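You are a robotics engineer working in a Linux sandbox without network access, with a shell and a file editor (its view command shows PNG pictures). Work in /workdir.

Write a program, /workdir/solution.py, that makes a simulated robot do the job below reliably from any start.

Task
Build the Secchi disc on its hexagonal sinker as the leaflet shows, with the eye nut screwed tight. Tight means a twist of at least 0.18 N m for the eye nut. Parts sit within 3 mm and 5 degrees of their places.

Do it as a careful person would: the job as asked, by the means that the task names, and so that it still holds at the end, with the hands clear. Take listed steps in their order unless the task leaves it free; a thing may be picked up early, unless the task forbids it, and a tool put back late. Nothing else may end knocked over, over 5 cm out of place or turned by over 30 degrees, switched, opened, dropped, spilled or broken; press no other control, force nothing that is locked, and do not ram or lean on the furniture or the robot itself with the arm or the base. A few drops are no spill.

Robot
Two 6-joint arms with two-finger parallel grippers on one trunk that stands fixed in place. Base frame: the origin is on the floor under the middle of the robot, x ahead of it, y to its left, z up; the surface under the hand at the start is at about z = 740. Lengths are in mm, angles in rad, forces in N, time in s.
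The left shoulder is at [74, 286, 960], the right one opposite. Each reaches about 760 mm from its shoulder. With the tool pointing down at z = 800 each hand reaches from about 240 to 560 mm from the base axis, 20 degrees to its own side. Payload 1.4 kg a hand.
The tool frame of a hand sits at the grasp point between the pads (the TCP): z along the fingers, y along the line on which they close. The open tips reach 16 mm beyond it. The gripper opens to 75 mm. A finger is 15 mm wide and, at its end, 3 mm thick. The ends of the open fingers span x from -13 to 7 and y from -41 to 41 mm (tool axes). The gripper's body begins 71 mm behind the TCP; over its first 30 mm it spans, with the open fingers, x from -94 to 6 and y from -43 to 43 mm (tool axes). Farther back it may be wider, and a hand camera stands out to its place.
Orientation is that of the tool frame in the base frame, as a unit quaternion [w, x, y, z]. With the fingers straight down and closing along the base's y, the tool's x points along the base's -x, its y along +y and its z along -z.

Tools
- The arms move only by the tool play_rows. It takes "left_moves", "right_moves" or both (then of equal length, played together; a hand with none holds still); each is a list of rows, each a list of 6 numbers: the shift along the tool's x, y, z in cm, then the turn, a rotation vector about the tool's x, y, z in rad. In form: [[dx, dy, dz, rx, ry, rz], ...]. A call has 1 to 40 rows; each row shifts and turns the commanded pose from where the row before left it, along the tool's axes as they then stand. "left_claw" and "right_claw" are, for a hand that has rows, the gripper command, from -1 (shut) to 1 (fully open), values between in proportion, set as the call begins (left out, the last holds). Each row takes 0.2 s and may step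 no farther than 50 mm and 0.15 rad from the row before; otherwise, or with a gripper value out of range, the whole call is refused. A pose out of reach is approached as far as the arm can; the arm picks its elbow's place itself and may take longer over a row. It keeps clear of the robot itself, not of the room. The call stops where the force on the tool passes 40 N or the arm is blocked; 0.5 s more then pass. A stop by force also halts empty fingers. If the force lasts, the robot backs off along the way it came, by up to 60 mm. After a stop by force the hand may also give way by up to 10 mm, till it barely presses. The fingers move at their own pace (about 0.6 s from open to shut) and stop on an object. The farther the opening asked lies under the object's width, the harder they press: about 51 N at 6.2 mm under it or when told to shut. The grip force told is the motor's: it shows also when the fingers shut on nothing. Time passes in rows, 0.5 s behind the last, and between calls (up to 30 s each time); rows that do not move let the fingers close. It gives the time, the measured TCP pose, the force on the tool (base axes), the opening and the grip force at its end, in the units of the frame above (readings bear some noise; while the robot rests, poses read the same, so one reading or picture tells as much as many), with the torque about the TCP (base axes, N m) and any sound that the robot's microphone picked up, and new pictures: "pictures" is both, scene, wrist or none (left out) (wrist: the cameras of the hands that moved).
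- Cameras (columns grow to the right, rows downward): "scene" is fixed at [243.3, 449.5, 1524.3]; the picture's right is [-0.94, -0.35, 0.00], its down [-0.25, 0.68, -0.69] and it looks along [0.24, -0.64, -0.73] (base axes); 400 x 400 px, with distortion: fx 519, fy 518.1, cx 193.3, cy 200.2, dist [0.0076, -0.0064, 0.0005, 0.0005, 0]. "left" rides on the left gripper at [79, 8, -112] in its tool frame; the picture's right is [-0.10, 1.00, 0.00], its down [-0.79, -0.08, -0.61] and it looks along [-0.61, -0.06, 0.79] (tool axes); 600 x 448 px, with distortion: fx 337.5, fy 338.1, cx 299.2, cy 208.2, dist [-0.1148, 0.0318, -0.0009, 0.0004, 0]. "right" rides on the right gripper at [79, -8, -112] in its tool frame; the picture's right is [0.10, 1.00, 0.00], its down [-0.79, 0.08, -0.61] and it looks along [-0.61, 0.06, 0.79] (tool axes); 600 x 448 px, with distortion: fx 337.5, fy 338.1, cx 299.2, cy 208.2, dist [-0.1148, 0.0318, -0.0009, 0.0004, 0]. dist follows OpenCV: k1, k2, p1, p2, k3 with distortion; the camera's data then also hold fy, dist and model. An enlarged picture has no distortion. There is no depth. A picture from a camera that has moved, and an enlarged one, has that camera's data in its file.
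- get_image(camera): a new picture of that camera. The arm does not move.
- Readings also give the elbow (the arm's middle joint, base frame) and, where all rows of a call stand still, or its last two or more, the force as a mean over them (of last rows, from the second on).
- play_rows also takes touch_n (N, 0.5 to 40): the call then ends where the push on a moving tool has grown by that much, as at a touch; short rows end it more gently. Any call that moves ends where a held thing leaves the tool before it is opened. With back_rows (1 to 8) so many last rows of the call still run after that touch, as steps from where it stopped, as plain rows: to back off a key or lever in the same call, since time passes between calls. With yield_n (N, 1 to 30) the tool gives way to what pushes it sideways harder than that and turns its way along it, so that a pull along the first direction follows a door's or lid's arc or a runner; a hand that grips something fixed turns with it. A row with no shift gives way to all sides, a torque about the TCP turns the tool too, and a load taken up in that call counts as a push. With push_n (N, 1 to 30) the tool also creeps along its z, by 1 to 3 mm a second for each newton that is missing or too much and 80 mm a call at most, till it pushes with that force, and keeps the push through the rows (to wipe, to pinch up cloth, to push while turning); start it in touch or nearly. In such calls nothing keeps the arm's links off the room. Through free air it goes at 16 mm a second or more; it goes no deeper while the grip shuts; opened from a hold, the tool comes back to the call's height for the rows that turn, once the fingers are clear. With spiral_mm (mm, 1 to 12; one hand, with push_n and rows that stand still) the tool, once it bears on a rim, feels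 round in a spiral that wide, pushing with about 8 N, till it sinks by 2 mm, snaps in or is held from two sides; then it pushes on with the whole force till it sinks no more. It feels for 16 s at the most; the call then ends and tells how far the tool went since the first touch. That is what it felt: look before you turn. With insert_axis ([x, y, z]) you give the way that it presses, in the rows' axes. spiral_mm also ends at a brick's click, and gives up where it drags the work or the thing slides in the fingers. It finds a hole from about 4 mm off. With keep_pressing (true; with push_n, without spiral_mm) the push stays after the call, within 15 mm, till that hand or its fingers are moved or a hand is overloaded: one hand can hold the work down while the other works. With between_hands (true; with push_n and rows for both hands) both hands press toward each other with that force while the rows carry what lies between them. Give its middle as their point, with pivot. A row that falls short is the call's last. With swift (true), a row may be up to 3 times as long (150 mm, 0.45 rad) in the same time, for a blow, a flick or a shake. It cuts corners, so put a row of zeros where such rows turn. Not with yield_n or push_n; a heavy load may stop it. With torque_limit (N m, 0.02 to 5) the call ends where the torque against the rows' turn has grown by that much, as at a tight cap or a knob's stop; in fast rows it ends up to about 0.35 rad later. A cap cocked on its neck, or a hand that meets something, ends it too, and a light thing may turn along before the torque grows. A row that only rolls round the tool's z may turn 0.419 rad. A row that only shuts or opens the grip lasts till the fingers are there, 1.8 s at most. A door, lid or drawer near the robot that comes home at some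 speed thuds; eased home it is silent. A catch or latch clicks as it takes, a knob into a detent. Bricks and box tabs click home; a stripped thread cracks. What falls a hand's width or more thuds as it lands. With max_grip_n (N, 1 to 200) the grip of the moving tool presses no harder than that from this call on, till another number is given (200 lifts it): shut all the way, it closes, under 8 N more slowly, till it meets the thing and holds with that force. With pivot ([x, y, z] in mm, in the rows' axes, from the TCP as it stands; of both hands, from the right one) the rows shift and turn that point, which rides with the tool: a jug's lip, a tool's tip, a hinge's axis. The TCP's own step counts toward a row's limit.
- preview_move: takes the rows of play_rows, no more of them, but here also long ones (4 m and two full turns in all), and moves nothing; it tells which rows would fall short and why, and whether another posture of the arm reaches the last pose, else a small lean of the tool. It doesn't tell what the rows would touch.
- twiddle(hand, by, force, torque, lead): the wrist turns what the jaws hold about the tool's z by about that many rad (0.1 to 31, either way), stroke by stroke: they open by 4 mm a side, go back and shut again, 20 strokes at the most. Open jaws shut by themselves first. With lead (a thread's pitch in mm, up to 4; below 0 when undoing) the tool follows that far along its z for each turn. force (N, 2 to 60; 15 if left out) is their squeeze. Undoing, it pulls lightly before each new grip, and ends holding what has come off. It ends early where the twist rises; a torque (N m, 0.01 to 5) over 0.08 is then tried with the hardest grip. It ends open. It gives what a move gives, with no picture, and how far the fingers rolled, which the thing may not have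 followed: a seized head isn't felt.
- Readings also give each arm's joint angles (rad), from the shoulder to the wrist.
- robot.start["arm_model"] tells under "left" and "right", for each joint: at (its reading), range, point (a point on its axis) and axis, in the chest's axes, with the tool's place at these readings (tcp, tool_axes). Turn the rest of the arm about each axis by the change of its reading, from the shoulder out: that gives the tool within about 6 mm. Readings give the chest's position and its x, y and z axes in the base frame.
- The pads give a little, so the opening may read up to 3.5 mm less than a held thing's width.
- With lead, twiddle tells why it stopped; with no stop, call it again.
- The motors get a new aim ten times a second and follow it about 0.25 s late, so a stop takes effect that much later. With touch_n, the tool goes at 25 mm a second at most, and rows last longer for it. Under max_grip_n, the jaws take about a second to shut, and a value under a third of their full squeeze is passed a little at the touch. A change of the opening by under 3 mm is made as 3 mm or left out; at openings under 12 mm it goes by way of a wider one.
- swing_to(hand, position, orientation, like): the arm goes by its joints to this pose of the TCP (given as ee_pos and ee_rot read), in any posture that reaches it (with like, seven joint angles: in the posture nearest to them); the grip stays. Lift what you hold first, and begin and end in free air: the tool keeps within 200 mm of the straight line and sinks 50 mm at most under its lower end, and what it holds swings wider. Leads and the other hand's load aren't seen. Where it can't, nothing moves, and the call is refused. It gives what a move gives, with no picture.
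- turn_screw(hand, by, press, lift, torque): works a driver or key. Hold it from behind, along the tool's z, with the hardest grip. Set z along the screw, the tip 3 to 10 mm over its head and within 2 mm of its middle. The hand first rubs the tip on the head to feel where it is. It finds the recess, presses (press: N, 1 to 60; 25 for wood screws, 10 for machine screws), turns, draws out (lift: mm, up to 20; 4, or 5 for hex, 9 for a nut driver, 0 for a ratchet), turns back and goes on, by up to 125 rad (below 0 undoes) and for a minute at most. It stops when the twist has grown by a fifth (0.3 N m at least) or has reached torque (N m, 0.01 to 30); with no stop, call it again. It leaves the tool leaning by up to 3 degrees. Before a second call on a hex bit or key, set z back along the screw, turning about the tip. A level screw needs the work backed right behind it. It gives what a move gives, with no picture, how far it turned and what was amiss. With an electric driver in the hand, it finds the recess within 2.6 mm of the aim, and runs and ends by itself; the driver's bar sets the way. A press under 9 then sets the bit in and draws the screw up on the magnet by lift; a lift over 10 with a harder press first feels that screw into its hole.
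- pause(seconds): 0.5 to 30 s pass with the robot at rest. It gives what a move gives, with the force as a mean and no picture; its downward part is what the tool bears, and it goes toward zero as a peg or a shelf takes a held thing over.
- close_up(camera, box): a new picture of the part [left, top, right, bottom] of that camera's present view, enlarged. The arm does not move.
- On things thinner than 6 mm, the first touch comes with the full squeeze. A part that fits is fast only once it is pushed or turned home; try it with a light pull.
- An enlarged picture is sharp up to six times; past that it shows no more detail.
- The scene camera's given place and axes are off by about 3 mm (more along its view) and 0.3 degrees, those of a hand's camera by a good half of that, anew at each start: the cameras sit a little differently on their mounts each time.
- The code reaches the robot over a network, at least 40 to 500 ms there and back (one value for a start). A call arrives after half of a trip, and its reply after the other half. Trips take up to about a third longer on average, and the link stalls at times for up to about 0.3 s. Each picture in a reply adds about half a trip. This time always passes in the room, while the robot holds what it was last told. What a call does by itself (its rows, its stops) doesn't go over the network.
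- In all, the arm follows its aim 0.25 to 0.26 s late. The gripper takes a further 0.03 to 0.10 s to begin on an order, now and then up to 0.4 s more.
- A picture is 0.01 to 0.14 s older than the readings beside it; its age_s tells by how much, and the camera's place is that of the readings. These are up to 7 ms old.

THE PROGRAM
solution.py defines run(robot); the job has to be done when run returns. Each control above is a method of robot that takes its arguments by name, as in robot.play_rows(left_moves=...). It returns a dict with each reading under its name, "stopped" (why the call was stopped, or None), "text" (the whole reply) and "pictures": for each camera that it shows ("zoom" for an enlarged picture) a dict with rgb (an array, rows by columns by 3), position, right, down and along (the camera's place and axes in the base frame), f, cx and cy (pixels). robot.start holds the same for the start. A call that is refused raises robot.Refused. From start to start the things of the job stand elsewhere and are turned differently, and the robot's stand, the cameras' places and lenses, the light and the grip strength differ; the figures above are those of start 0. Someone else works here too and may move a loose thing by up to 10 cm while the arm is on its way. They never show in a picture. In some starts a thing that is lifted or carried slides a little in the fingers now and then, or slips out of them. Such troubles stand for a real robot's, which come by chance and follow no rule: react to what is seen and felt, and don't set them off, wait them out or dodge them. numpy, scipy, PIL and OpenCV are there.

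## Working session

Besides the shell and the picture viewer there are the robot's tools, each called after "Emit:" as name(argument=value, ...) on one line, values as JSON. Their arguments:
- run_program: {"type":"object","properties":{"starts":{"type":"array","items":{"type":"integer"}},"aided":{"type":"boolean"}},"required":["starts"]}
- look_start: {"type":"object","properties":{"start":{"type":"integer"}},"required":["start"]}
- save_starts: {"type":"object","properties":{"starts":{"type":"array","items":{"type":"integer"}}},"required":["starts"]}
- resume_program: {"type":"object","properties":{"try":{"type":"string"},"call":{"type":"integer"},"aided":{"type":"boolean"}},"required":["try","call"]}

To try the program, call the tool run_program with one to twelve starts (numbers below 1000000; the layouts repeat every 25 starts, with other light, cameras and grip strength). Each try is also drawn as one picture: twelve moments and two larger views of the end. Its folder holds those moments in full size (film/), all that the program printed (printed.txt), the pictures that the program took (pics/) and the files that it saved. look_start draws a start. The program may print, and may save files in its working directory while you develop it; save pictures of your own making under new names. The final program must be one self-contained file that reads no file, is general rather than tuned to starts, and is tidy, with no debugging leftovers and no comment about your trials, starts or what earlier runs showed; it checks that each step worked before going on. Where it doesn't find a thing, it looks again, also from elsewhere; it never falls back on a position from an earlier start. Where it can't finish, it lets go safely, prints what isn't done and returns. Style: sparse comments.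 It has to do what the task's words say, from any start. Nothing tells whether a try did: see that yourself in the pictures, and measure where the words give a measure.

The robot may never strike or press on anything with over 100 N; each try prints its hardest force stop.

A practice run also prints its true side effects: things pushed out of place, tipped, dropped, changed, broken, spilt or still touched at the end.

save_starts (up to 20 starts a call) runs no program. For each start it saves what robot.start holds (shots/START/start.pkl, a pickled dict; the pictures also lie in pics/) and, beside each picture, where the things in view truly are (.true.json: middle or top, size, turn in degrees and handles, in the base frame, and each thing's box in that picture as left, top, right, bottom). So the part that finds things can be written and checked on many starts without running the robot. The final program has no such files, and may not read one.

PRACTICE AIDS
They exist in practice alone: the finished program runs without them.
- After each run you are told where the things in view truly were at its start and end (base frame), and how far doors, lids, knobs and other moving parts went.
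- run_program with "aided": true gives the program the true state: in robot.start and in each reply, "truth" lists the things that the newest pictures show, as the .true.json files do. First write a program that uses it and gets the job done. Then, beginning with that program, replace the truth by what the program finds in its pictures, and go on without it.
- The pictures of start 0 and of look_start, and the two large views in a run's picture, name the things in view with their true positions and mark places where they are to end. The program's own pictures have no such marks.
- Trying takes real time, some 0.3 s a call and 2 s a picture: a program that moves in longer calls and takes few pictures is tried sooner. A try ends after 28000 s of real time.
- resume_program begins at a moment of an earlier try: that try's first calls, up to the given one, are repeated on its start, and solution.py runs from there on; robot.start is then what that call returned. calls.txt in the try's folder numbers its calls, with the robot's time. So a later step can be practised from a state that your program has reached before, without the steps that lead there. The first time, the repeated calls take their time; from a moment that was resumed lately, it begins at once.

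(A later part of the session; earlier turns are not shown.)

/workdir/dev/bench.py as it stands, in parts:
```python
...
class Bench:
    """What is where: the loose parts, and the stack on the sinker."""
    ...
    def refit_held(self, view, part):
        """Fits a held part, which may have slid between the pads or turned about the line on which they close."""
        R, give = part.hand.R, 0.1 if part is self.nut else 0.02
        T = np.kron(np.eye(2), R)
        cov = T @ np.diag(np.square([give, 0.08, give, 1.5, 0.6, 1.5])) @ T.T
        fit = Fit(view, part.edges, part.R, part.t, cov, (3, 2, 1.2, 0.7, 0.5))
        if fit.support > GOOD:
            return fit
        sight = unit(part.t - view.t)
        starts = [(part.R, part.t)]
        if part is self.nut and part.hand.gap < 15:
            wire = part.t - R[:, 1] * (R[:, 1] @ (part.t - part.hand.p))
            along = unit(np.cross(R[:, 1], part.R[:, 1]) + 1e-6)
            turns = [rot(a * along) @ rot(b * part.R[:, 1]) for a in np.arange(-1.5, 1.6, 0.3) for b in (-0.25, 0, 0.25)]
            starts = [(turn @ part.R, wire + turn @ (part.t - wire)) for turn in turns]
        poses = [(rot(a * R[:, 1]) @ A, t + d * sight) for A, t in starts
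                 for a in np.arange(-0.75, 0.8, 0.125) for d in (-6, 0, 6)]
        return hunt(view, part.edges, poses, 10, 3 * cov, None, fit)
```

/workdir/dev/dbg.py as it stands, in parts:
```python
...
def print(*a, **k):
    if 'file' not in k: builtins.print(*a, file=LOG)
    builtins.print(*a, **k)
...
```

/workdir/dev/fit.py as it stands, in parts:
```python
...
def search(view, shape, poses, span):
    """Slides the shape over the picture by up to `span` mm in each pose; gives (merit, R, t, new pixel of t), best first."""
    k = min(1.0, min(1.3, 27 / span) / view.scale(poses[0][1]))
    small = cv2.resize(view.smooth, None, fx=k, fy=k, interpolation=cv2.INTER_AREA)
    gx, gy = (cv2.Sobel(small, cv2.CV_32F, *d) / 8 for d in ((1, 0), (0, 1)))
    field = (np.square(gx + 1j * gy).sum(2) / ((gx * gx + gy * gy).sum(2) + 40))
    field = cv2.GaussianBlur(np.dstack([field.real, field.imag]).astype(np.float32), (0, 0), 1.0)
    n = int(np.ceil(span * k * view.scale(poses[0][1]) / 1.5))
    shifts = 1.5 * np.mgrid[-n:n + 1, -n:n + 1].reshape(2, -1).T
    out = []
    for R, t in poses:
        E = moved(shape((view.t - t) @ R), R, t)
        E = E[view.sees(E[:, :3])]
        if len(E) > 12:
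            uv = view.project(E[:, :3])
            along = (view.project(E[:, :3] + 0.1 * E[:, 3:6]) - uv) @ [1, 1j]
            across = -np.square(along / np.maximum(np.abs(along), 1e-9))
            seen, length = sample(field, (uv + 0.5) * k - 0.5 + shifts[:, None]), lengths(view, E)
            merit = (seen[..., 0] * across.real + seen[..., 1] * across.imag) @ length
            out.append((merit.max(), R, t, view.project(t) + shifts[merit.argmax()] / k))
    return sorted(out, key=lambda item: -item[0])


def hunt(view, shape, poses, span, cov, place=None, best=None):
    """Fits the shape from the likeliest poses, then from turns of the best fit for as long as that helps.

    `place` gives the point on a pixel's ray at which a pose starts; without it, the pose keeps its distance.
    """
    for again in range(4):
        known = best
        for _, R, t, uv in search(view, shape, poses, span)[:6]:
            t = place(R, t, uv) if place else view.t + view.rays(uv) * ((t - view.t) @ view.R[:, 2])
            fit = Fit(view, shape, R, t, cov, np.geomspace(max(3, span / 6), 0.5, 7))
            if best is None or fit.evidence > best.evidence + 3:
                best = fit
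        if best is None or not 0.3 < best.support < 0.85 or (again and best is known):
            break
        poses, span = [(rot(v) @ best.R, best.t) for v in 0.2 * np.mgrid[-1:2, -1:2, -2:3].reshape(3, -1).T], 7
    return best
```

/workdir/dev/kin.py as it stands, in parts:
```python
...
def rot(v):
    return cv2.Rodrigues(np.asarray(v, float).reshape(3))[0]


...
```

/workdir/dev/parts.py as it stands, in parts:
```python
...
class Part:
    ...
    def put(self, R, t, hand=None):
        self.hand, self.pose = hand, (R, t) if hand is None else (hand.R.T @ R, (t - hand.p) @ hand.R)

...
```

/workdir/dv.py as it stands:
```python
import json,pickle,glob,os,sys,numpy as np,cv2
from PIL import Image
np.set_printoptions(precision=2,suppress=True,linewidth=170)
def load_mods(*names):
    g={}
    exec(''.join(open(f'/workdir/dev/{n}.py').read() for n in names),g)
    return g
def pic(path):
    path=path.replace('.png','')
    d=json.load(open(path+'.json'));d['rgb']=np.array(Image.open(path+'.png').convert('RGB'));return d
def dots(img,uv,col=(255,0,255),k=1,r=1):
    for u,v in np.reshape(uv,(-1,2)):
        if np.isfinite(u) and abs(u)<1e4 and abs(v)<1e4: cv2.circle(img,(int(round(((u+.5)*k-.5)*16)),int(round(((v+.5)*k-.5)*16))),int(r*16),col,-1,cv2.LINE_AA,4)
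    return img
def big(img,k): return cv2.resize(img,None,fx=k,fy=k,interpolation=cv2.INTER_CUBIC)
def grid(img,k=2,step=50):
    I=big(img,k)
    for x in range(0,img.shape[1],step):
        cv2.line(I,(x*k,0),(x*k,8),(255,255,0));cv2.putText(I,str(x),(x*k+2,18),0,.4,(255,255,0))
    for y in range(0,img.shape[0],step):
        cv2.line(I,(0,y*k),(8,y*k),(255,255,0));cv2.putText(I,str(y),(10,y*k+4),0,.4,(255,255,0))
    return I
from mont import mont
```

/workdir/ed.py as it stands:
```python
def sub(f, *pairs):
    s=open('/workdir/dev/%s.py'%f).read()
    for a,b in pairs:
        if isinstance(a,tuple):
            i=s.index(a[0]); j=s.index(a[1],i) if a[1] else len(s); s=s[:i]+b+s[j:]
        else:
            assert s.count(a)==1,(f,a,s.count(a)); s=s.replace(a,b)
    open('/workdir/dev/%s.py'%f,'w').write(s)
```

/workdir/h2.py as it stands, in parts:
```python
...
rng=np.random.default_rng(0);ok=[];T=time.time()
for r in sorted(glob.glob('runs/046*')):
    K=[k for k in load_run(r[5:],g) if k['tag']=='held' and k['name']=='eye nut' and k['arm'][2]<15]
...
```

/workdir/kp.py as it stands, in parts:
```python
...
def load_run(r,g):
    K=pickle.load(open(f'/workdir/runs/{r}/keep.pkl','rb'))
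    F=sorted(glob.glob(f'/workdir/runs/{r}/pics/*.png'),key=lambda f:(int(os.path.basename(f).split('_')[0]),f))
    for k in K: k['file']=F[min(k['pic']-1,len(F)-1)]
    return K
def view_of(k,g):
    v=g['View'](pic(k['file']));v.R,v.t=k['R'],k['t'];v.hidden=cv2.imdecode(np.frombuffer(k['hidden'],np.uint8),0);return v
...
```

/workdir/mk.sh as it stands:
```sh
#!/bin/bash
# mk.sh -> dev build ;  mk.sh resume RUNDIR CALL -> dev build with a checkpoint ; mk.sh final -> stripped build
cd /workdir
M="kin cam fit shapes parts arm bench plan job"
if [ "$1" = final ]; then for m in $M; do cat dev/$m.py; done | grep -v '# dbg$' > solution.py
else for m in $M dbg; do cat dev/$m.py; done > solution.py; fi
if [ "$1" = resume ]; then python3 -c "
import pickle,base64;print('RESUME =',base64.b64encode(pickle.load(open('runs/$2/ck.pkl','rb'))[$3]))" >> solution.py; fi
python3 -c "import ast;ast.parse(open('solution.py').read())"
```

```bash
cd /workdir && cat > h3.py <<'E'
from kp import *
import types,time
src=''.join(open(f'/workdir/dev/{n}.py').read() for n in ('kin','cam','fit','shapes','parts','arm','bench','plan'))
V={'base':src,
 'top15':src.replace("span)[:6]","span)[:15]"),
 'off.2':src.replace("seen[..., 1] * across.imag) @ length","seen[..., 1] * across.imag - 0.2) @ length"),
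 'off.35':src.replace("seen[..., 1] * across.imag) @ length","seen[..., 1] * across.imag - 0.35) @ length"),
 'span6':src.replace("return hunt(view, part.edges, poses, 10, 3 * cov, None, fit)","return hunt(view, part.edges, poses, 5, 3 * cov, None, fit)")}
for name in sys.argv[1:]:
    g={};exec(V[name],g);globals().update({k:v for k,v in g.items() if k!='__builtins__'})
    def inhand(k,R,t): p,A,_=k['arm'];return A.T@R,(t-p)@A
    rng=np.random.default_rng(0);res=[];T=time.time()
    for r in sorted(glob.glob('runs/046*')):
        K=[k for k in load_run(r[5:],g) if k['tag']=='held' and k['name']=='eye nut' and k['arm'][2]<15]
        if not K: continue
        best=max(K,key=lambda k:k['support']);Rt,tt=inhand(best,best['fR'],best['ft']);o=[];s=[]
        for k in K:
            if abs(k['n']-best['n'])>12: continue
            v=view_of(k,g);p,A,gap=k['arm'];B=Bench();nut=B.nut
            for i in range(7 if len(K)<3 else 4):
                wire=tt*[1,0,1];W=rot(rng.normal(0,.2,3));start=A@W@Rt,p+A@(wire+W@(tt-wire)+rng.normal(0,1.5,3))
                if i==0: start=(lambda R,t:(A@R,p+A@t))(*inhand(K[0],K[0]['pR'],K[0]['pt']))
                nut.put(*start,types.SimpleNamespace(p=p,R=A,gap=gap));h=B.refit_held(v,nut)
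                Rh,th=inhand(k,h.R,h.t);o.append(int(np.linalg.norm(th-tt)<4 and Rh[:,2]@Rt[:,2]>np.cos(.25)));s.append(h.support)
        res.append('%s:%d/%d(%.2f)'%(r[14:],sum(o),len(o),np.mean(s)))
    print(name,*res,'%.0fs'%(time.time()-T),flush=True)
E
(OMP_NUM_THREADS=1 python3 h3.py base top15 span6 > h3a.txt 2>&1 &) ; OMP_NUM_THREADS=1 timeout 500 python3 h3.py off.2 off.35; sleep 130; cat h3a.txt
```

```text
off.2 1011:5/7(0.80) 1012:6/7(0.88) 1015:7/7(0.87) 1053:5/7(0.76) 1056:7/20(0.66) 1061:6/7(0.85) 1062:7/7(0.92) 1070:7/7(0.94) 276:7/7(0.79) 282:3/7(0.56) 100s
off.35 1011:4/7(0.76) 1012:6/7(0.88) 1015:7/7(0.88) 1053:5/7(0.75) 1056:8/20(0.70) 1061:6/7(0.87) 1062:7/7(0.92) 1070:7/7(0.93) 276:6/7(0.75) 282:3/7(0.71) 101s
base 1011:6/7(0.83) 1012:6/7(0.88) 1015:7/7(0.88) 1053:7/7(0.84) 1056:7/20(0.68) 1061:4/7(0.74) 1062:7/7(0.92) 1070:7/7(0.94) 276:7/7(0.79) 282:3/7(0.48) 99s
top15 1011:6/7(0.83) 1012:7/7(0.95) 1015:7/7(0.88) 1053:7/7(0.82) 1056:11/20(0.74) 1061:6/7(0.86) 1062:7/7(0.93) 1070:7/7(0.94) 276:7/7(0.79) 282:3/7(0.53) 112s
span6 1011:5/7(0.79) 1012:7/7(0.95) 1015:7/7(0.89) 1053:6/7(0.82) 1056:6/20(0.67) 1061:6/7(0.83) 1062:7/7(0.92) 1070:7/7(0.94) 276:7/7(0.79) 282:3/7(0.46) 83s
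```

```bash
cd /workdir && python3 - <<'E'
s=open('h3.py').read()
s=s.replace("'top15':","'prop':src.replace('span)[:6]','span)[:6 + len(poses) // 40]'),\n 'prop2':src.replace('span)[:6]','span)[:6 + len(poses) // 40]').replace('poses, 10, 3 * cov','poses, 6, 3 * cov'),\n 'top15':")
open('h3.py','w').write(s)
E
(OMP_NUM_THREADS=1 python3 h3.py prop2 > h3a.txt 2>&1 &) ; OMP_NUM_THREADS=1 timeout 500 python3 h3.py prop; sleep 5; cat h3a.txt; grep -n "held eye\|aside eye" runs/046_start282/log.txt | head -4 | cut -c1-200
```

```text
prop 1011:7/7(0.89) 1012:7/7(0.95) 1015:7/7(0.89) 1053:7/7(0.84) 1056:19/20(0.87) 1061:6/7(0.87) 1062:7/7(0.93) 1070:7/7(0.94) 276:7/7(0.79) 282:3/7(0.51) 114s
prop2 1011:7/7(0.87) 1012:7/7(0.95) 1015:7/7(0.89) 1053:7/7(0.83) 1056:19/20(0.87) 1061:6/7(0.86) 1062:7/7(0.93) 1070:7/7(0.94) 276:7/7(0.79) 282:3/7(0.46) 102s
244:[270] held eye nut 0.51 30 [ 1.46 -1.77 13.59] [ 0.78 -0.17 -0.61] 7.8 [ -84.13 -229.36   53.1 ] ERR [0.3 3.3 6.1] yaw 1.0 tilt 112
258:[285] aside eye nut [-139.94 -280.37   28.62] [-0.05 -0.1   0.99] [ 0.14 -0.31  4.29] ERR [3.4 3.2 1.2] yaw -98.0 tilt 37
280:[310] held eye nut 0.85 88 [ 3.75 -0.24 10.88] [ 0.83  0.37 -0.42] 32.7 [-186.24 -298.88   42.35] ERR [-0.7 -2.4  0.8] yaw -46.0 tilt 103
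290:[319] aside eye nut [-113.04 -304.38   -0.27] [-0.85  0.47 -0.25] [1.89 0.61 0.51] ERR [-1.5  0.6  0.3] yaw -120.0 tilt 105
```

```bash
cd /workdir && PYTHONPATH=. python3 - <<'E'
from ed import sub
sub('fit',("span)[:6]:","span)[:6 + len(poses) // 40]:"))
E
./mk.sh final && rm -rf old/dev12 && cp -r dev old/dev12 && cp solution.py old/final12.py; wc -l solution.py; awk 'length>128{print FILENAME": "FNR": "length}' solution.py; grep -nE "dbg|\blog\(|keep\(|truly|checkpoint|resume|truth|open\(|pickle" solution.py; python3 -m pyflakes solution.py 2>&1 | head; diff old/final10.py solution.py
```

```text
1836 solution.py
601:        grey = np.log(view.smooth.mean(2) + 25)
693:        """The pose that the motors read when the hand truly stands at (p, R)."""
python3.13: No module named pyflakes
112,114c112,114
<     def __init__(self, pic):
<         self.rgb = np.ascontiguousarray(pic['rgb'])
<         self.h, self.w = self.rgb.shape[:2]
---
>     def __init__(self, pic, gains=1.0):
>         self.smooth = cv2.GaussianBlur(np.ascontiguousarray(pic['rgb'] * gains, np.float32), (0, 0), 0.8)
>         self.h, self.w = self.smooth.shape[:2]
119d118
<         self.smooth = cv2.GaussianBlur(self.rgb.astype(np.float32), (0, 0), 0.8)
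349c348
<         for _, R, t, uv in search(view, shape, poses, span)[:6]:
---
>         for _, R, t, uv in search(view, shape, poses, span)[:6 + len(poses) // 40]:
541c540
<         return (g < 0.56 * r) & (b > 0.62 * g) if self.cue is RED else (b < 0.55 * g) & (g < 1.05 * r) & (g > 0.5 * r)
---
>         return (g < 0.56 * r) & (b > 0.62 * g) if self.cue is RED else (b < 0.55 * g) & (g < 1.15 * r) & (g > 0.5 * r)
662a662
>         self.gains = np.ones(3)
663a664
>         self.balance(robot.start['pictures'][name])
701,702c702,706
<     def send(self, aims, step=25.0, turn=0.1, gap=None, rest=0, **options):
<         """Plays straight lines through these motor poses; returns why it was stopped, if it was."""
---
>     def send(self, aims, step=25.0, turn=0.1, gap=None, rest=0, slack=50, **options):
>         """Plays straight lines through these motor poses; returns why it was stopped, if it was.
> 
>         Rows count from the robot's last aim. That is taken to be where the hand is if it lags by more than `slack` mm.
>         """
720c724
<         self.aim = self.read if lag > (12 if short else 50) else (p0, R0)
---
>         self.aim = self.read if lag > (12 if short else slack) else (p0, R0)
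794c798
<         view = View(pic)
---
>         view = View(pic, self.gains)
831a836,841
>     def balance(self, pic):
>         """Takes out the camera's colour cast by the hand, which is grey."""
>         view = self.adopt(pic)
>         hand = view.smooth[view.hidden > 0] + 1
>         self.gains = self.gains * np.median(hand.mean(1, keepdims=True) / hand, 0)
> 
870c880
<     return rays[keep], np.where(g - r > 0.17 * (g + 15), 1.0, -1.0)[keep]
---
>     return rays[keep], np.where(g - r > 0.15 * (g + 15), 1.0, -1.0)[keep]
1105,1106c1115,1117
<             rolls = [rot(a * unit(np.cross(R[:, 1], part.R[:, 1]) + 1e-6)) for a in (-1.5, -1.1, -0.6, 0.6, 1.1, 1.5)]
<             starts += [(roll @ part.R, wire + roll @ (part.t - wire)) for roll in rolls]
---
>             along = unit(np.cross(R[:, 1], part.R[:, 1]) + 1e-6)
>             turns = [rot(a * along) @ rot(b * part.R[:, 1]) for a in np.arange(-1.5, 1.6, 0.3) for b in (-0.25, 0, 0.25)]
>             starts = [(turn @ part.R, wire + turn @ (part.t - wire)) for turn in turns]
1381c1392
<         sag = arm.sag() if self.bench.held is self.bench.disc else 0
---
>         sag, slack = (arm.sag(), 50) if self.bench.held is self.bench.disc else (0, 14)
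1383c1394
<             if arm.swing([q + sag], rest=1):
---
>             if arm.swing([q + sag], rest=1, slack=slack):
1518c1529,1530
<         raise Trouble('the %s keeps moving' % part.name)
---
>         self.plan.bad_grasps.append(g)
>         raise Trouble('the hand does not get over the %s' % part.name)
```

Emit:
run_program(starts=[285,286,287,288,289,290,291,292,293,294,295,296])

```text
start 285: the program ran to its end; ended at 1017 s after 630 calls; force stops 0; side effects: none; picture: runs/047_start285/film.png
truly, at the start (base frame, mm): rubber cushion middle [431.0, -167.0, 752.0], turned 17.0 degrees; rubber cushion middle [508.0, -270.0, 752.0], turned 5.0 degrees; quartered disc middle [492.0, 140.0, 774.0], turned -90.0 degrees; brass collar middle [431.0, 1.0, 752.0], turned -27.0 degrees; eye nut middle [413.0, -318.0, 749.0], turned -66.0 degrees; hexagonal sinker middle [492.0, -70.0, 791.0], turned -90.0 degrees; green work board middle [492.0, -20.0, 757.0], turned -90.0 degrees; secchi disc leaflet middle [697.0, -119.0, 883.0], turned -90.0 degrees
truly, at the end (base frame, mm): rubber cushion middle [492.0, -70.0, 782.0], turned 25.0 degrees; rubber cushion middle [493.0, -70.0, 810.0], turned 29.0 degrees; quartered disc middle [492.0, -71.0, 796.0], turned -89.0 degrees; brass collar middle [492.0, -70.0, 818.0], turned -49.0 degrees; eye nut middle [492.0, -70.0, 848.0], turned 77.0 degrees
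Trying again: the disc slipped out
Trying again: the right hand was stopped on its way
Trying again: the eye nut slipped out
The Secchi disc is built and its eye nut is tight.

start 286: the program ran to its end; ended at 930 s after 659 calls; force stops 0; side effects: none; picture: runs/047_start286/film.png
truly, at the start (base frame, mm): rubber cushion middle [487.0, -92.0, 752.0], turned -90.0 degrees; rubber cushion middle [421.0, -64.0, 752.0], turned -56.0 degrees; quartered disc middle [492.0, 240.0, 774.0], turned -90.0 degrees; brass collar middle [497.0, -198.0, 749.0], turned 28.0 degrees; eye nut middle [581.0, -206.0, 749.0], turned 107.0 degrees; hexagonal sinker middle [492.0, 30.0, 791.0], turned -90.0 degrees; green work board middle [492.0, 80.0, 757.0], turned -90.0 degrees
truly, at the end (base frame, mm): rubber cushion middle [492.0, 30.0, 810.0], turned -84.0 degrees; quartered disc middle [492.0, 30.0, 796.0], turned -89.0 degrees; brass collar middle [492.0, 29.0, 818.0], turned -26.0 degrees; eye nut middle [492.0, 30.0, 848.0], turned -89.0 degrees
The Secchi disc is built and its eye nut is tight.

start 287: the program ran to its end; ended at 1048 s after 671 calls; force stops 0; side effects: none; picture: runs/047_start287/film.png
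truly, at the start (base frame, mm): rubber cushion middle [563.0, -143.0, 749.0], turned -68.0 degrees; rubber cushion middle [445.0, -169.0, 744.0], turned -43.0 degrees; quartered disc middle [492.0, 290.0, 774.0], turned -90.0 degrees; brass collar middle [397.0, -77.0, 752.0], turned 81.0 degrees; eye nut middle [437.0, 16.0, 757.0], turned 78.0 degrees; hexagonal sinker middle [492.0, 80.0, 791.0], turned -90.0 degrees; green work board middle [492.0, 130.0, 757.0], turned -90.0 degrees; secchi disc leaflet middle [695.0, 104.0, 883.0], turned -88.0 degrees
truly, at the end (base frame, mm): rubber cushion middle [492.0, 80.0, 810.0], turned -31.0 degrees; quartered disc middle [491.0, 80.0, 796.0], turned -89.0 degrees; brass collar middle [491.0, 80.0, 818.0], turned 102.0 degrees; eye nut middle [492.0, 80.0, 848.0], turned 97.0 degrees; green work board middle [492.0, 130.0, 757.0], turned -90.0 degrees
Trying again: the eye nut slipped out
Trying again: the left hand was stopped on its way
The Secchi disc is built and its eye nut is tight.

start 288: the program ran to its end; ended at 694 s after 493 calls; force stops 0; side effects: none; picture: runs/047_start288/film.png
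truly, at the start (base frame, mm): rubber cushion middle [530.0, -370.0, 744.0], turned -18.0 degrees; rubber cushion middle [396.0, -316.0, 752.0], turned -164.0 degrees; quartered disc middle [492.0, 90.0, 774.0], turned -90.0 degrees; brass collar middle [483.0, -48.0, 752.0], turned -71.0 degrees; eye nut middle [489.0, -310.0, 757.0], turned -121.0 degrees; hexagonal sinker middle [492.0, -120.0, 791.0], turned -90.0 degrees; green work board middle [492.0, -70.0, 757.0], turned -90.0 degrees; clipboard middle [550.0, 700.0, 859.0], turned -90.0 degrees
truly, at the end (base frame, mm): rubber cushion middle [493.0, -120.0, 810.0], turned 13.0 degrees; rubber cushion middle [492.0, -120.0, 782.0], turned -159.0 degrees; quartered disc middle [493.0, -120.0, 796.0], turned -89.0 degrees; brass collar middle [493.0, -120.0, 818.0], turned -110.0 degrees; eye nut middle [492.0, -120.0, 848.0], turned 54.0 degrees; hexagonal sinker middle [492.0, -120.0, 791.0], turned -92.0 degrees
Trying again: the right hand was stopped on its way
The Secchi disc is built and its eye nut is tight.

start 289: the program ran to its end; ended at 845 s after 485 calls; force stops 0; side effects: none; picture: runs/047_start289/film.png
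truly, at the start (base frame, mm): rubber cushion middle [480.0, -96.0, 752.0], turned -133.0 degrees; rubber cushion middle [411.0, -189.0, 752.0], turned -151.0 degrees; quartered disc middle [492.0, 190.0, 774.0], turned -90.0 degrees; brass collar middle [450.0, -270.0, 744.0], turned -115.0 degrees; eye nut middle [520.0, -273.0, 749.0], turned -85.0 degrees; hexagonal sinker middle [492.0, -20.0, 791.0], turned -90.0 degrees; green work board middle [492.0, 30.0, 757.0], turned -90.0 degrees
truly, at the end (base frame, mm): rubber cushion middle [492.0, -20.0, 810.0], turned -142.0 degrees; quartered disc middle [491.0, -20.0, 796.0], turned -89.0 degrees; brass collar middle [492.0, -20.0, 818.0], turned -77.0 degrees; eye nut middle [492.0, -20.0, 848.0], turned -99.0 degrees
Trying again: the disc slipped out
Trying again: the eye nut is not in the fingers as it should be
The Secchi disc is built and its eye nut is tight.

start 290: the program ran to its end; ended at 984 s after 564 calls; force stops 0; side effects: none; picture: runs/047_start290/film.png
truly, at the start (base frame, mm): rubber cushion middle [464.0, -161.0, 752.0], turned 64.0 degrees; rubber cushion middle [407.0, -124.0, 752.0], turned 111.0 degrees; quartered disc middle [492.0, 140.0, 774.0], turned -90.0 degrees; brass collar middle [487.0, -258.0, 752.0], turned -90.0 degrees; eye nut middle [414.0, -306.0, 749.0], turned 73.0 degrees; hexagonal sinker middle [492.0, -70.0, 791.0], turned -90.0 degrees; green work board middle [492.0, -20.0, 757.0], turned -90.0 degrees; secchi disc leaflet middle [700.0, -80.0, 883.0], turned -89.0 degrees
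truly, at the end (base frame, mm): rubber cushion middle [493.0, -70.0, 810.0], turned 98.0 degrees; quartered disc middle [492.0, -70.0, 796.0], turned -89.0 degrees; brass collar middle [492.0, -70.0, 818.0], turned -64.0 degrees; eye nut middle [492.0, -70.0, 848.0], turned -121.0 degrees
The Secchi disc is built and its eye nut is tight.

start 291: the program ran to its end; ended at 767 s after 481 calls; force stops 0; side effects: none; picture: runs/047_start291/film.png
truly, at the start (base frame, mm): rubber cushion middle [440.0, 72.0, 752.0], turned 43.0 degrees; rubber cushion middle [427.0, -80.0, 752.0], turned -84.0 degrees; quartered disc middle [492.0, 190.0, 774.0], turned -90.0 degrees; brass collar middle [390.0, -219.0, 752.0], turned 63.0 degrees; eye nut middle [489.0, -147.0, 757.0], turned 17.0 degrees; hexagonal sinker middle [492.0, -20.0, 791.0], turned -90.0 degrees; green work board middle [492.0, 30.0, 757.0], turned -90.0 degrees; secchi disc leaflet middle [701.0, -44.0, 883.0], turned -90.0 degrees
truly, at the end (base frame, mm): rubber cushion middle [491.0, -21.0, 810.0], turned 31.0 degrees; quartered disc middle [491.0, -20.0, 796.0], turned -91.0 degrees; brass collar middle [492.0, -21.0, 818.0], turned 83.0 degrees; eye nut middle [492.0, -20.0, 848.0], turned 14.0 degrees
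The Secchi disc is built and its eye nut is tight.

start 292: the program ran to its end; ended at 795 s after 525 calls; force stops 0; side effects: none; picture: runs/047_start292/film.png
truly, at the start (base frame, mm): rubber cushion middle [482.0, -1.0, 752.0], turned 74.0 degrees; rubber cushion middle [384.0, 56.0, 751.0], turned 55.0 degrees; quartered disc middle [492.0, 140.0, 774.0], turned -90.0 degrees; brass collar middle [544.0, -310.0, 744.0], turned 96.0 degrees; eye nut middle [388.0, -290.0, 752.0], turned 124.0 degrees; hexagonal sinker middle [492.0, -70.0, 791.0], turned -90.0 degrees; green work board middle [492.0, -20.0, 757.0], turned -90.0 degrees; clipboard middle [550.0, 750.0, 859.0], turned -90.0 degrees
truly, at the end (base frame, mm): rubber cushion middle [491.0, -70.0, 810.0], turned 77.0 degrees; quartered disc middle [491.0, -70.0, 796.0], turned -90.0 degrees; brass collar middle [491.0, -71.0, 818.0], turned 162.0 degrees; eye nut middle [491.0, -70.0, 848.0], turned 31.0 degrees
Trying again: the hand was stopped while it turned the eye nut
The Secchi disc is built and its eye nut is tight.

start 293: the program ran to its end; ended at 766 s after 539 calls; force stops 0; side effects: none; picture: runs/047_start293/film.png
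truly, at the start (base frame, mm): rubber cushion middle [433.0, -129.0, 750.0], turned 112.0 degrees; rubber cushion middle [484.0, -7.0, 752.0], turned -173.0 degrees; quartered disc middle [542.0, 140.0, 774.0], turned -90.0 degrees; brass collar middle [495.0, -133.0, 752.0], turned -174.0 degrees; eye nut middle [421.0, -270.0, 749.0], turned -6.0 degrees; hexagonal sinker middle [542.0, -70.0, 791.0], turned -90.0 degrees; green work board middle [542.0, -20.0, 757.0], turned -90.0 degrees
truly, at the end (base frame, mm): rubber cushion middle [542.0, -70.0, 810.0], turned 133.0 degrees; quartered disc middle [542.0, -69.0, 796.0], turned -90.0 degrees; brass collar middle [542.0, -70.0, 818.0], turned 177.0 degrees; eye nut middle [542.0, -70.0, 848.0], turned -103.0 degrees
The Secchi disc is built and its eye nut is tight.

start 294: the program ran to its end; ended at 878 s after 589 calls; force stops 0; side effects: none; picture: runs/047_start294/film.png
truly, at the start (base frame, mm): rubber cushion middle [568.0, -216.0, 744.0], turned -77.0 degrees; rubber cushion middle [481.0, -61.0, 752.0], turned 31.0 degrees; quartered disc middle [492.0, 240.0, 774.0], turned -90.0 degrees; brass collar middle [487.0, -194.0, 749.0], turned 117.0 degrees; eye nut middle [396.0, -198.0, 750.0], turned 91.0 degrees; hexagonal sinker middle [492.0, 30.0, 791.0], turned -90.0 degrees; green work board middle [492.0, 80.0, 757.0], turned -90.0 degrees
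truly, at the end (base frame, mm): rubber cushion middle [490.0, 31.0, 810.0], turned -53.0 degrees; quartered disc middle [490.0, 31.0, 796.0], turned -89.0 degrees; brass collar middle [490.0, 31.0, 818.0], turned 153.0 degrees; eye nut middle [490.0, 31.0, 848.0], turned -92.0 degrees
The Secchi disc is built and its eye nut is tight.

start 295: the program ran to its end; ended at 819 s after 507 calls; force stops 0; side effects: none; picture: runs/047_start295/film.png
truly, at the start (base frame, mm): rubber cushion middle [521.0, -212.0, 744.0], turned 89.0 degrees; rubber cushion middle [499.0, 118.0, 752.0], turned -40.0 degrees; quartered disc middle [542.0, 240.0, 774.0], turned -90.0 degrees; brass collar middle [429.0, -165.0, 750.0], turned -92.0 degrees; eye nut middle [519.0, -132.0, 757.0], turned 93.0 degrees
truly, at the end (base frame, mm): rubber cushion middle [543.0, 30.0, 810.0], turned 107.0 degrees; quartered disc middle [542.0, 31.0, 796.0], turned -88.0 degrees; brass collar middle [543.0, 31.0, 818.0], turned -93.0 degrees; eye nut middle [543.0, 30.0, 848.0], turned -113.0 degrees
Trying again: the cushion is not where it was
The Secchi disc is built and its eye nut is tight.

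start 296: the program ran to its end; ended at 694 s after 563 calls; force stops 0; side effects: none; picture: runs/047_start296/film.png
truly, at the start (base frame, mm): rubber cushion middle [516.0, -188.0, 752.0], turned -141.0 degrees; rubber cushion middle [384.0, 47.0, 751.0], turned -108.0 degrees; quartered disc middle [492.0, 140.0, 774.0], turned -90.0 degrees; brass collar middle [449.0, -14.0, 752.0], turned 18.0 degrees; eye nut middle [417.0, -127.0, 757.0], turned -153.0 degrees; green work board middle [492.0, -20.0, 757.0], turned -90.0 degrees; hexagonal sinker middle [492.0, -70.0, 791.0], turned -90.0 degrees
truly, at the end (base frame, mm): rubber cushion middle [492.0, -70.0, 810.0], turned -84.0 degrees; quartered disc middle [492.0, -70.0, 796.0], turned -89.0 degrees; brass collar middle [492.0, -70.0, 818.0], turned -10.0 degrees; eye nut middle [492.0, -70.0, 848.0], turned 79.0 degrees
The Secchi disc is built and its eye nut is tight.
```

View /workdir/runs/047_start285/film.png

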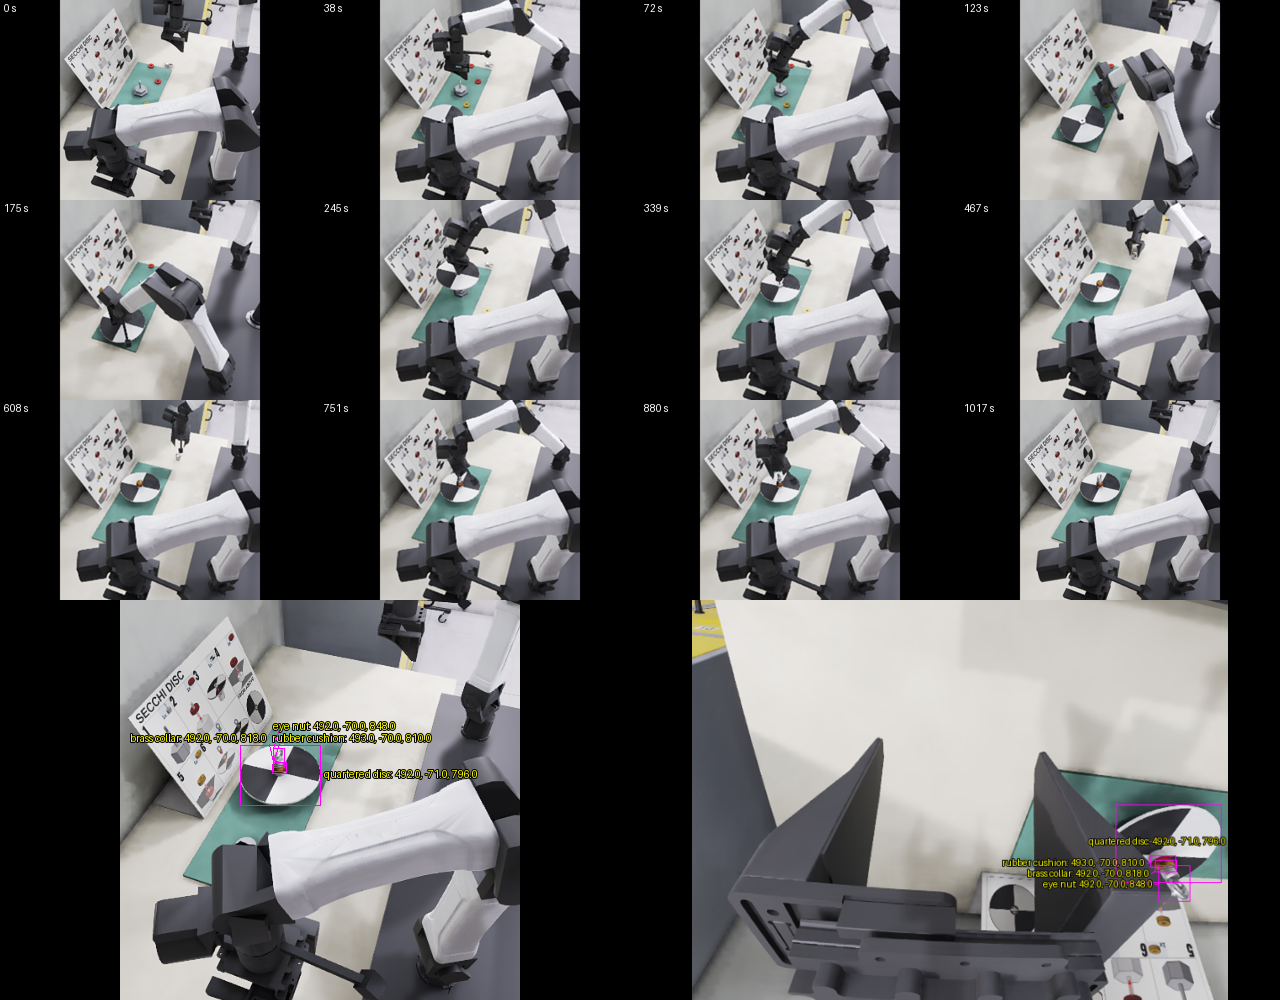

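View /workdir/runs/047_start292/film.png

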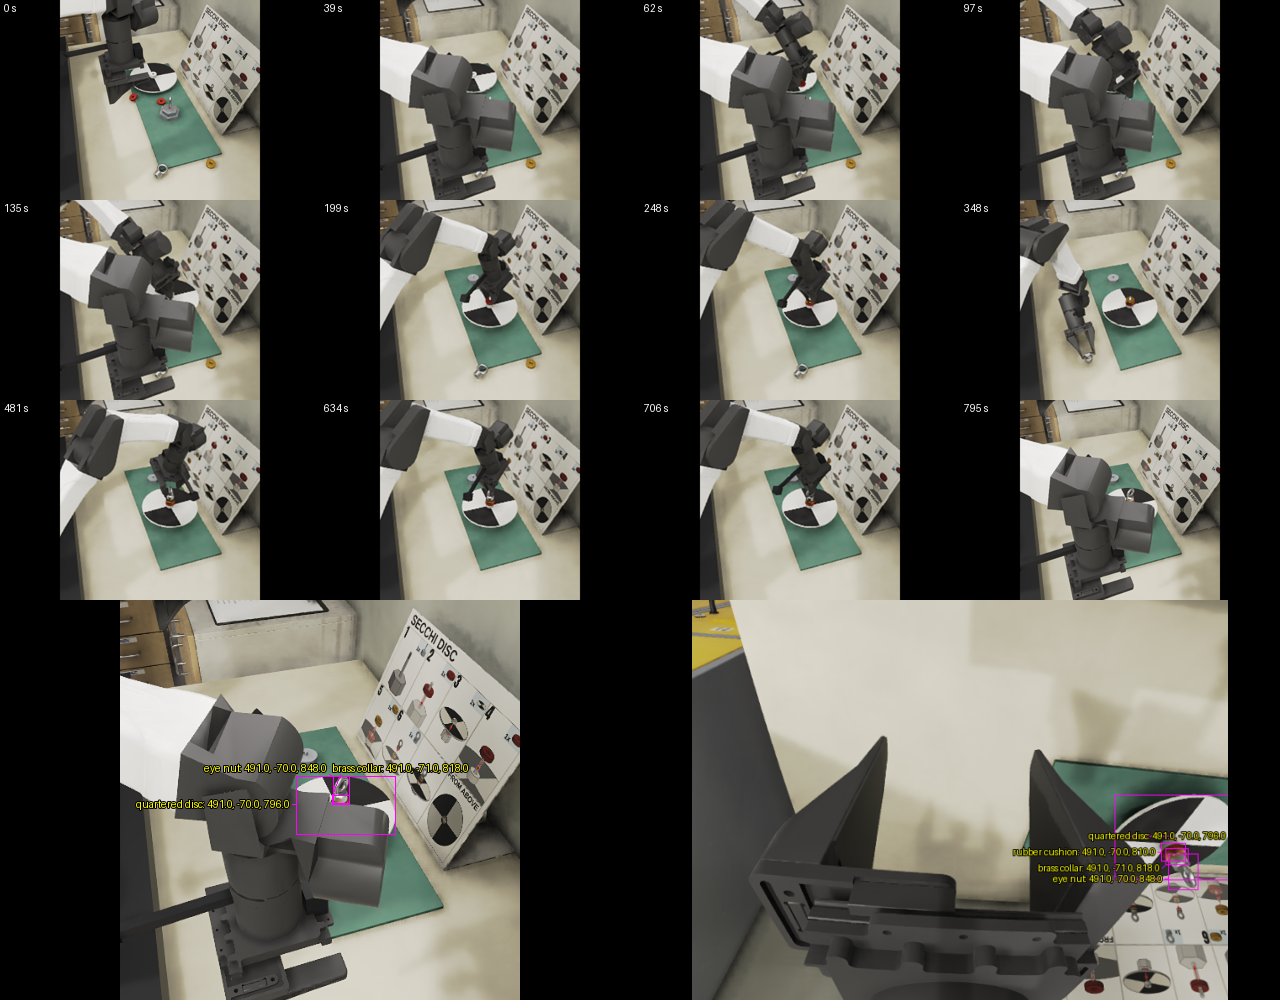

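```bash
cd /workdir; tail -12 runs/047_start292/calls.txt; grep -hv "play_rows$\|get_image$\|close_up$" runs/047*/calls.txt | head
```

```text
514 775.8 s play_rows
515 777.0 s play_rows
516 778.3 s play_rows
517 779.6 s play_rows
518 781.0 s play_rows
519 782.5 s play_rows
520 784.7 s play_rows
521 786.5 s play_rows
522 789.6 s play_rows
523 789.8 s get_image
524 790.1 s close_up
525 794.7 s play_rows
```

Emit:
run_program(starts=[297,298,299,300,301,302,303,304,305,306,307,308])

```text
start 297: the program ran to its end; ended at 716 s after 539 calls; force stops 0; side effects: none; picture: runs/048_start297/film.png
truly, at the start (base frame, mm): rubber cushion middle [452.0, -28.0, 752.0], turned -115.0 degrees; rubber cushion middle [491.0, 146.0, 752.0], turned -139.0 degrees; quartered disc middle [492.0, 290.0, 774.0], turned -90.0 degrees; brass collar middle [509.0, -133.0, 752.0], turned -166.0 degrees; eye nut middle [390.0, -42.0, 752.0], turned 67.0 degrees; hexagonal sinker middle [492.0, 80.0, 791.0], turned -90.0 degrees; green work board middle [492.0, 130.0, 757.0], turned -90.0 degrees
truly, at the end (base frame, mm): rubber cushion middle [491.0, 80.0, 810.0], turned -104.0 degrees; quartered disc middle [492.0, 80.0, 796.0], turned -91.0 degrees; brass collar middle [492.0, 80.0, 818.0], turned -146.0 degrees; eye nut middle [492.0, 80.0, 848.0], turned 25.0 degrees; green work board middle [492.0, 130.0, 757.0], turned -90.0 degrees
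The Secchi disc is built and its eye nut is tight.

start 298: the program ran to its end; ended at 737 s after 549 calls; force stops 0; side effects: none; picture: runs/048_start298/film.png
truly, at the start (base frame, mm): rubber cushion middle [535.0, -207.0, 752.0], turned 120.0 degrees; rubber cushion middle [509.0, -265.0, 744.0], turned 175.0 degrees; quartered disc middle [592.0, 190.0, 774.0], turned -90.0 degrees; brass collar middle [490.0, -144.0, 752.0], turned 135.0 degrees; eye nut middle [514.0, -74.0, 757.0], turned 145.0 degrees; green work board middle [592.0, 30.0, 757.0], turned -90.0 degrees; hexagonal sinker middle [592.0, -20.0, 791.0], turned -90.0 degrees
truly, at the end (base frame, mm): rubber cushion middle [592.0, -20.0, 810.0], turned -174.0 degrees; quartered disc middle [592.0, -20.0, 796.0], turned -90.0 degrees; brass collar middle [592.0, -20.0, 818.0], turned 140.0 degrees; eye nut middle [592.0, -20.0, 848.0], turned 76.0 degrees
The Secchi disc is built and its eye nut is tight.

start 299: the program ran to its end; ended at 738 s after 523 calls; force stops 0; side effects: none; picture: runs/048_start299/film.png
truly, at the start (base frame, mm): rubber cushion middle [430.0, -91.0, 752.0], turned -152.0 degrees; rubber cushion middle [481.0, -258.0, 744.0], turned 60.0 degrees; quartered disc middle [492.0, 190.0, 774.0], turned -90.0 degrees; brass collar middle [436.0, -149.0, 752.0], turned -121.0 degrees; eye nut middle [502.0, -149.0, 757.0], turned 135.0 degrees; hexagonal sinker middle [492.0, -20.0, 791.0], turned -90.0 degrees; green work board middle [492.0, 30.0, 757.0], turned -90.0 degrees; secchi disc leaflet middle [692.0, -25.0, 883.0], turned -90.0 degrees
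truly, at the end (base frame, mm): rubber cushion middle [492.0, -20.0, 810.0], turned 30.0 degrees; quartered disc middle [491.0, -20.0, 796.0], turned -90.0 degrees; brass collar middle [491.0, -20.0, 818.0], turned -119.0 degrees; eye nut middle [492.0, -20.0, 848.0], turned -97.0 degrees
The Secchi disc is built and its eye nut is tight.

start 300: the program ran to its end; ended at 639 s after 489 calls; force stops 0; side effects: none; picture: runs/048_start300/film.png
truly, at the start (base frame, mm): rubber cushion middle [433.0, -44.0, 752.0], turned -78.0 degrees; rubber cushion middle [453.0, -218.0, 752.0], turned 125.0 degrees; quartered disc middle [492.0, 90.0, 774.0], turned -90.0 degrees; brass collar middle [504.0, -369.0, 744.0], turned 47.0 degrees; eye nut middle [451.0, -282.0, 757.0], turned -130.0 degrees; green work board middle [492.0, -70.0, 757.0], turned -90.0 degrees; hexagonal sinker middle [492.0, -120.0, 791.0], turned -90.0 degrees
truly, at the end (base frame, mm): rubber cushion middle [491.0, -120.0, 782.0], turned -88.0 degrees; rubber cushion middle [491.0, -120.0, 810.0], turned 125.0 degrees; quartered disc middle [492.0, -121.0, 796.0], turned -89.0 degrees; brass collar middle [492.0, -121.0, 818.0], turned 77.0 degrees; eye nut middle [492.0, -120.0, 848.0], turned -104.0 degrees; clipboard middle [550.0, 700.0, 859.0], turned -90.0 degrees
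The Secchi disc is built and its eye nut is tight.

start 301: the program ran to its end; ended at 730 s after 558 calls; force stops 0; side effects: none; picture: runs/048_start301/film.png
truly, at the start (base frame, mm): rubber cushion middle [465.0, -197.0, 752.0], turned -29.0 degrees; rubber cushion middle [440.0, 65.0, 752.0], turned 110.0 degrees; quartered disc middle [492.0, 190.0, 774.0], turned -90.0 degrees; brass collar middle [396.0, -196.0, 752.0], turned 22.0 degrees; eye nut middle [484.0, -79.0, 757.0], turned -130.0 degrees; hexagonal sinker middle [492.0, -20.0, 791.0], turned -90.0 degrees; green work board middle [492.0, 30.0, 757.0], turned -90.0 degrees; secchi disc leaflet middle [699.0, 5.0, 883.0], turned -92.0 degrees
truly, at the end (base frame, mm): rubber cushion middle [492.0, -20.0, 810.0], turned -8.0 degrees; quartered disc middle [492.0, -20.0, 796.0], turned -88.0 degrees; brass collar middle [492.0, -20.0, 818.0], turned 43.0 degrees; eye nut middle [492.0, -20.0, 848.0], turned -141.0 degrees
The Secchi disc is built and its eye nut is tight.

start 302: the program ran to its end; ended at 924 s after 618 calls; force stops 0; side effects: none; picture: runs/048_start302/film.png
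truly, at the start (base frame, mm): rubber cushion middle [515.0, -196.0, 752.0], turned 14.0 degrees; rubber cushion middle [443.0, -158.0, 752.0], turned -108.0 degrees; quartered disc middle [492.0, 140.0, 774.0], turned -90.0 degrees; brass collar middle [393.0, -315.0, 744.0], turned 111.0 degrees; eye nut middle [449.0, -308.0, 749.0], turned -120.0 degrees; hexagonal sinker middle [492.0, -70.0, 791.0], turned -90.0 degrees; green work board middle [492.0, -20.0, 757.0], turned -90.0 degrees
truly, at the end (base frame, mm): rubber cushion middle [491.0, -70.0, 810.0], turned 36.0 degrees; quartered disc middle [491.0, -69.0, 796.0], turned -89.0 degrees; brass collar middle [491.0, -70.0, 818.0], turned 132.0 degrees; eye nut middle [492.0, -70.0, 848.0], turned -97.0 degrees
Trying again: the fingers do not get to the eye nut
The Secchi disc is built and its eye nut is tight.

start 303: the program ran to its end; ended at 996 s after 578 calls; force stops 0; side effects: none; picture: runs/048_start303/film.png
truly, at the start (base frame, mm): rubber cushion middle [421.0, -27.0, 752.0], turned 103.0 degrees; rubber cushion middle [404.0, -102.0, 752.0], turned 47.0 degrees; quartered disc middle [492.0, 240.0, 774.0], turned -90.0 degrees; brass collar middle [554.0, -217.0, 744.0], turned -93.0 degrees; eye nut middle [481.0, -28.0, 757.0], turned 155.0 degrees; hexagonal sinker middle [492.0, 30.0, 791.0], turned -90.0 degrees; green work board middle [492.0, 80.0, 757.0], turned -90.0 degrees; secchi disc leaflet middle [703.0, 41.0, 883.0], turned -90.0 degrees
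truly, at the end (base frame, mm): rubber cushion middle [492.0, 30.0, 810.0], turned 64.0 degrees; quartered disc middle [492.0, 30.0, 796.0], turned -90.0 degrees; brass collar middle [492.0, 30.0, 818.0], turned -70.0 degrees; eye nut middle [492.0, 30.0, 848.0], turned -109.0 degrees
The Secchi disc is built and its eye nut is tight.

start 304: the program ran to its end; ended at 739 s after 572 calls; force stops 0; side effects: none; picture: runs/048_start304/film.png
truly, at the start (base frame, mm): rubber cushion middle [499.0, -189.0, 752.0], turned -174.0 degrees; rubber cushion middle [389.0, -170.0, 752.0], turned 71.0 degrees; quartered disc middle [492.0, 190.0, 774.0], turned -90.0 degrees; brass collar middle [524.0, -244.0, 749.0], turned 116.0 degrees; eye nut middle [408.0, -237.0, 753.0], turned 33.0 degrees; hexagonal sinker middle [492.0, -20.0, 791.0], turned -90.0 degrees; green work board middle [492.0, 30.0, 757.0], turned -90.0 degrees; secchi disc leaflet middle [698.0, 28.0, 883.0], turned -92.0 degrees
truly, at the end (base frame, mm): rubber cushion middle [492.0, -20.0, 810.0], turned 79.0 degrees; quartered disc middle [491.0, -20.0, 796.0], turned -91.0 degrees; brass collar middle [492.0, -20.0, 818.0], turned 63.0 degrees; eye nut middle [492.0, -20.0, 848.0], turned -100.0 degrees
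The Secchi disc is built and its eye nut is tight.

start 305: the program ran to its end; ended at 898 s after 672 calls; force stops 0; side effects: none; picture: runs/048_start305/film.png
truly, at the start (base frame, mm): rubber cushion middle [546.0, 111.0, 752.0], turned 1.0 degrees; rubber cushion middle [478.0, -51.0, 752.0], turned 104.0 degrees; quartered disc middle [542.0, 240.0, 774.0], turned -90.0 degrees; brass collar middle [527.0, -194.0, 749.0], turned -110.0 degrees; eye nut middle [628.0, -223.0, 749.0], turned 73.0 degrees; green work board middle [542.0, 80.0, 757.0], turned -90.0 degrees; hexagonal sinker middle [542.0, 30.0, 791.0], turned -90.0 degrees
truly, at the end (base frame, mm): rubber cushion middle [542.0, 29.0, 810.0], turned 104.0 degrees; quartered disc middle [542.0, 29.0, 796.0], turned -88.0 degrees; brass collar middle [543.0, 29.0, 818.0], turned -52.0 degrees; eye nut middle [543.0, 29.0, 848.0], turned 141.0 degrees
The Secchi disc is built and its eye nut is tight.

start 306: the program ran to its end; ended at 985 s after 667 calls; force stops 0; side effects: none; picture: runs/048_start306/film.png
truly, at the start (base frame, mm): rubber cushion middle [558.0, -368.0, 744.0], turned -14.0 degrees; rubber cushion middle [490.0, -37.0, 752.0], turned -122.0 degrees; quartered disc middle [542.0, 90.0, 774.0], turned -90.0 degrees; brass collar middle [433.0, -180.0, 751.0], turned 104.0 degrees; eye nut middle [554.0, -44.0, 757.0], turned -152.0 degrees; hexagonal sinker middle [542.0, -120.0, 791.0], turned -90.0 degrees; green work board middle [542.0, -70.0, 757.0], turned -90.0 degrees
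truly, at the end (base frame, mm): rubber cushion middle [542.0, -120.0, 810.0], turned 16.0 degrees; rubber cushion middle [542.0, -120.0, 782.0], turned -134.0 degrees; quartered disc middle [542.0, -120.0, 796.0], turned -91.0 degrees; brass collar middle [542.0, -120.0, 818.0], turned 125.0 degrees; eye nut middle [542.0, -120.0, 848.0], turned 72.0 degrees
The Secchi disc is built and its eye nut is tight.

start 307: the program ran to its end; ended at 768 s after 565 calls; force stops 0; side effects: none; picture: runs/048_start307/film.png
truly, at the start (base frame, mm): rubber cushion middle [515.0, -152.0, 752.0], turned -153.0 degrees; rubber cushion middle [384.0, -173.0, 751.0], turned 89.0 degrees; quartered disc middle [492.0, 190.0, 774.0], turned -90.0 degrees; brass collar middle [493.0, 66.0, 752.0], turned -103.0 degrees; eye nut middle [411.0, -253.0, 752.0], turned -21.0 degrees; hexagonal sinker middle [492.0, -20.0, 791.0], turned -90.0 degrees; green work board middle [492.0, 30.0, 757.0], turned -90.0 degrees; secchi disc leaflet middle [690.0, 34.0, 883.0], turned -89.0 degrees
truly, at the end (base frame, mm): rubber cushion middle [492.0, -21.0, 810.0], turned 118.0 degrees; quartered disc middle [491.0, -20.0, 796.0], turned -91.0 degrees; brass collar middle [492.0, -20.0, 818.0], turned -149.0 degrees; eye nut middle [492.0, -20.0, 848.0], turned -96.0 degrees
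The Secchi disc is built and its eye nut is tight.

start 308: the program ran to its end; ended at 806 s after 573 calls; force stops 0; side effects: none; picture: runs/048_start308/film.png
truly, at the start (base frame, mm): rubber cushion middle [577.0, -356.0, 744.0], turned -155.0 degrees; rubber cushion middle [491.0, -60.0, 752.0], turned -166.0 degrees; quartered disc middle [492.0, 90.0, 774.0], turned -90.0 degrees; brass collar middle [514.0, -328.0, 752.0], turned -38.0 degrees; eye nut middle [424.0, -340.0, 752.0], turned -127.0 degrees; green work board middle [492.0, -70.0, 757.0], turned -90.0 degrees; hexagonal sinker middle [492.0, -120.0, 791.0], turned -90.0 degrees; secchi disc leaflet middle [700.0, -152.0, 883.0], turned -89.0 degrees
truly, at the end (base frame, mm): rubber cushion middle [492.0, -120.0, 810.0], turned -85.0 degrees; rubber cushion middle [492.0, -120.0, 782.0], turned 142.0 degrees; quartered disc middle [492.0, -120.0, 796.0], turned -87.0 degrees; brass collar middle [492.0, -120.0, 818.0], turned -13.0 degrees; eye nut middle [492.0, -120.0, 848.0], turned -108.0 degrees; hexagonal sinker middle [492.0, -120.0, 791.0], turned -92.0 degrees
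Trying again: the eye nut slipped out
The Secchi disc is built and its eye nut is tight.
```

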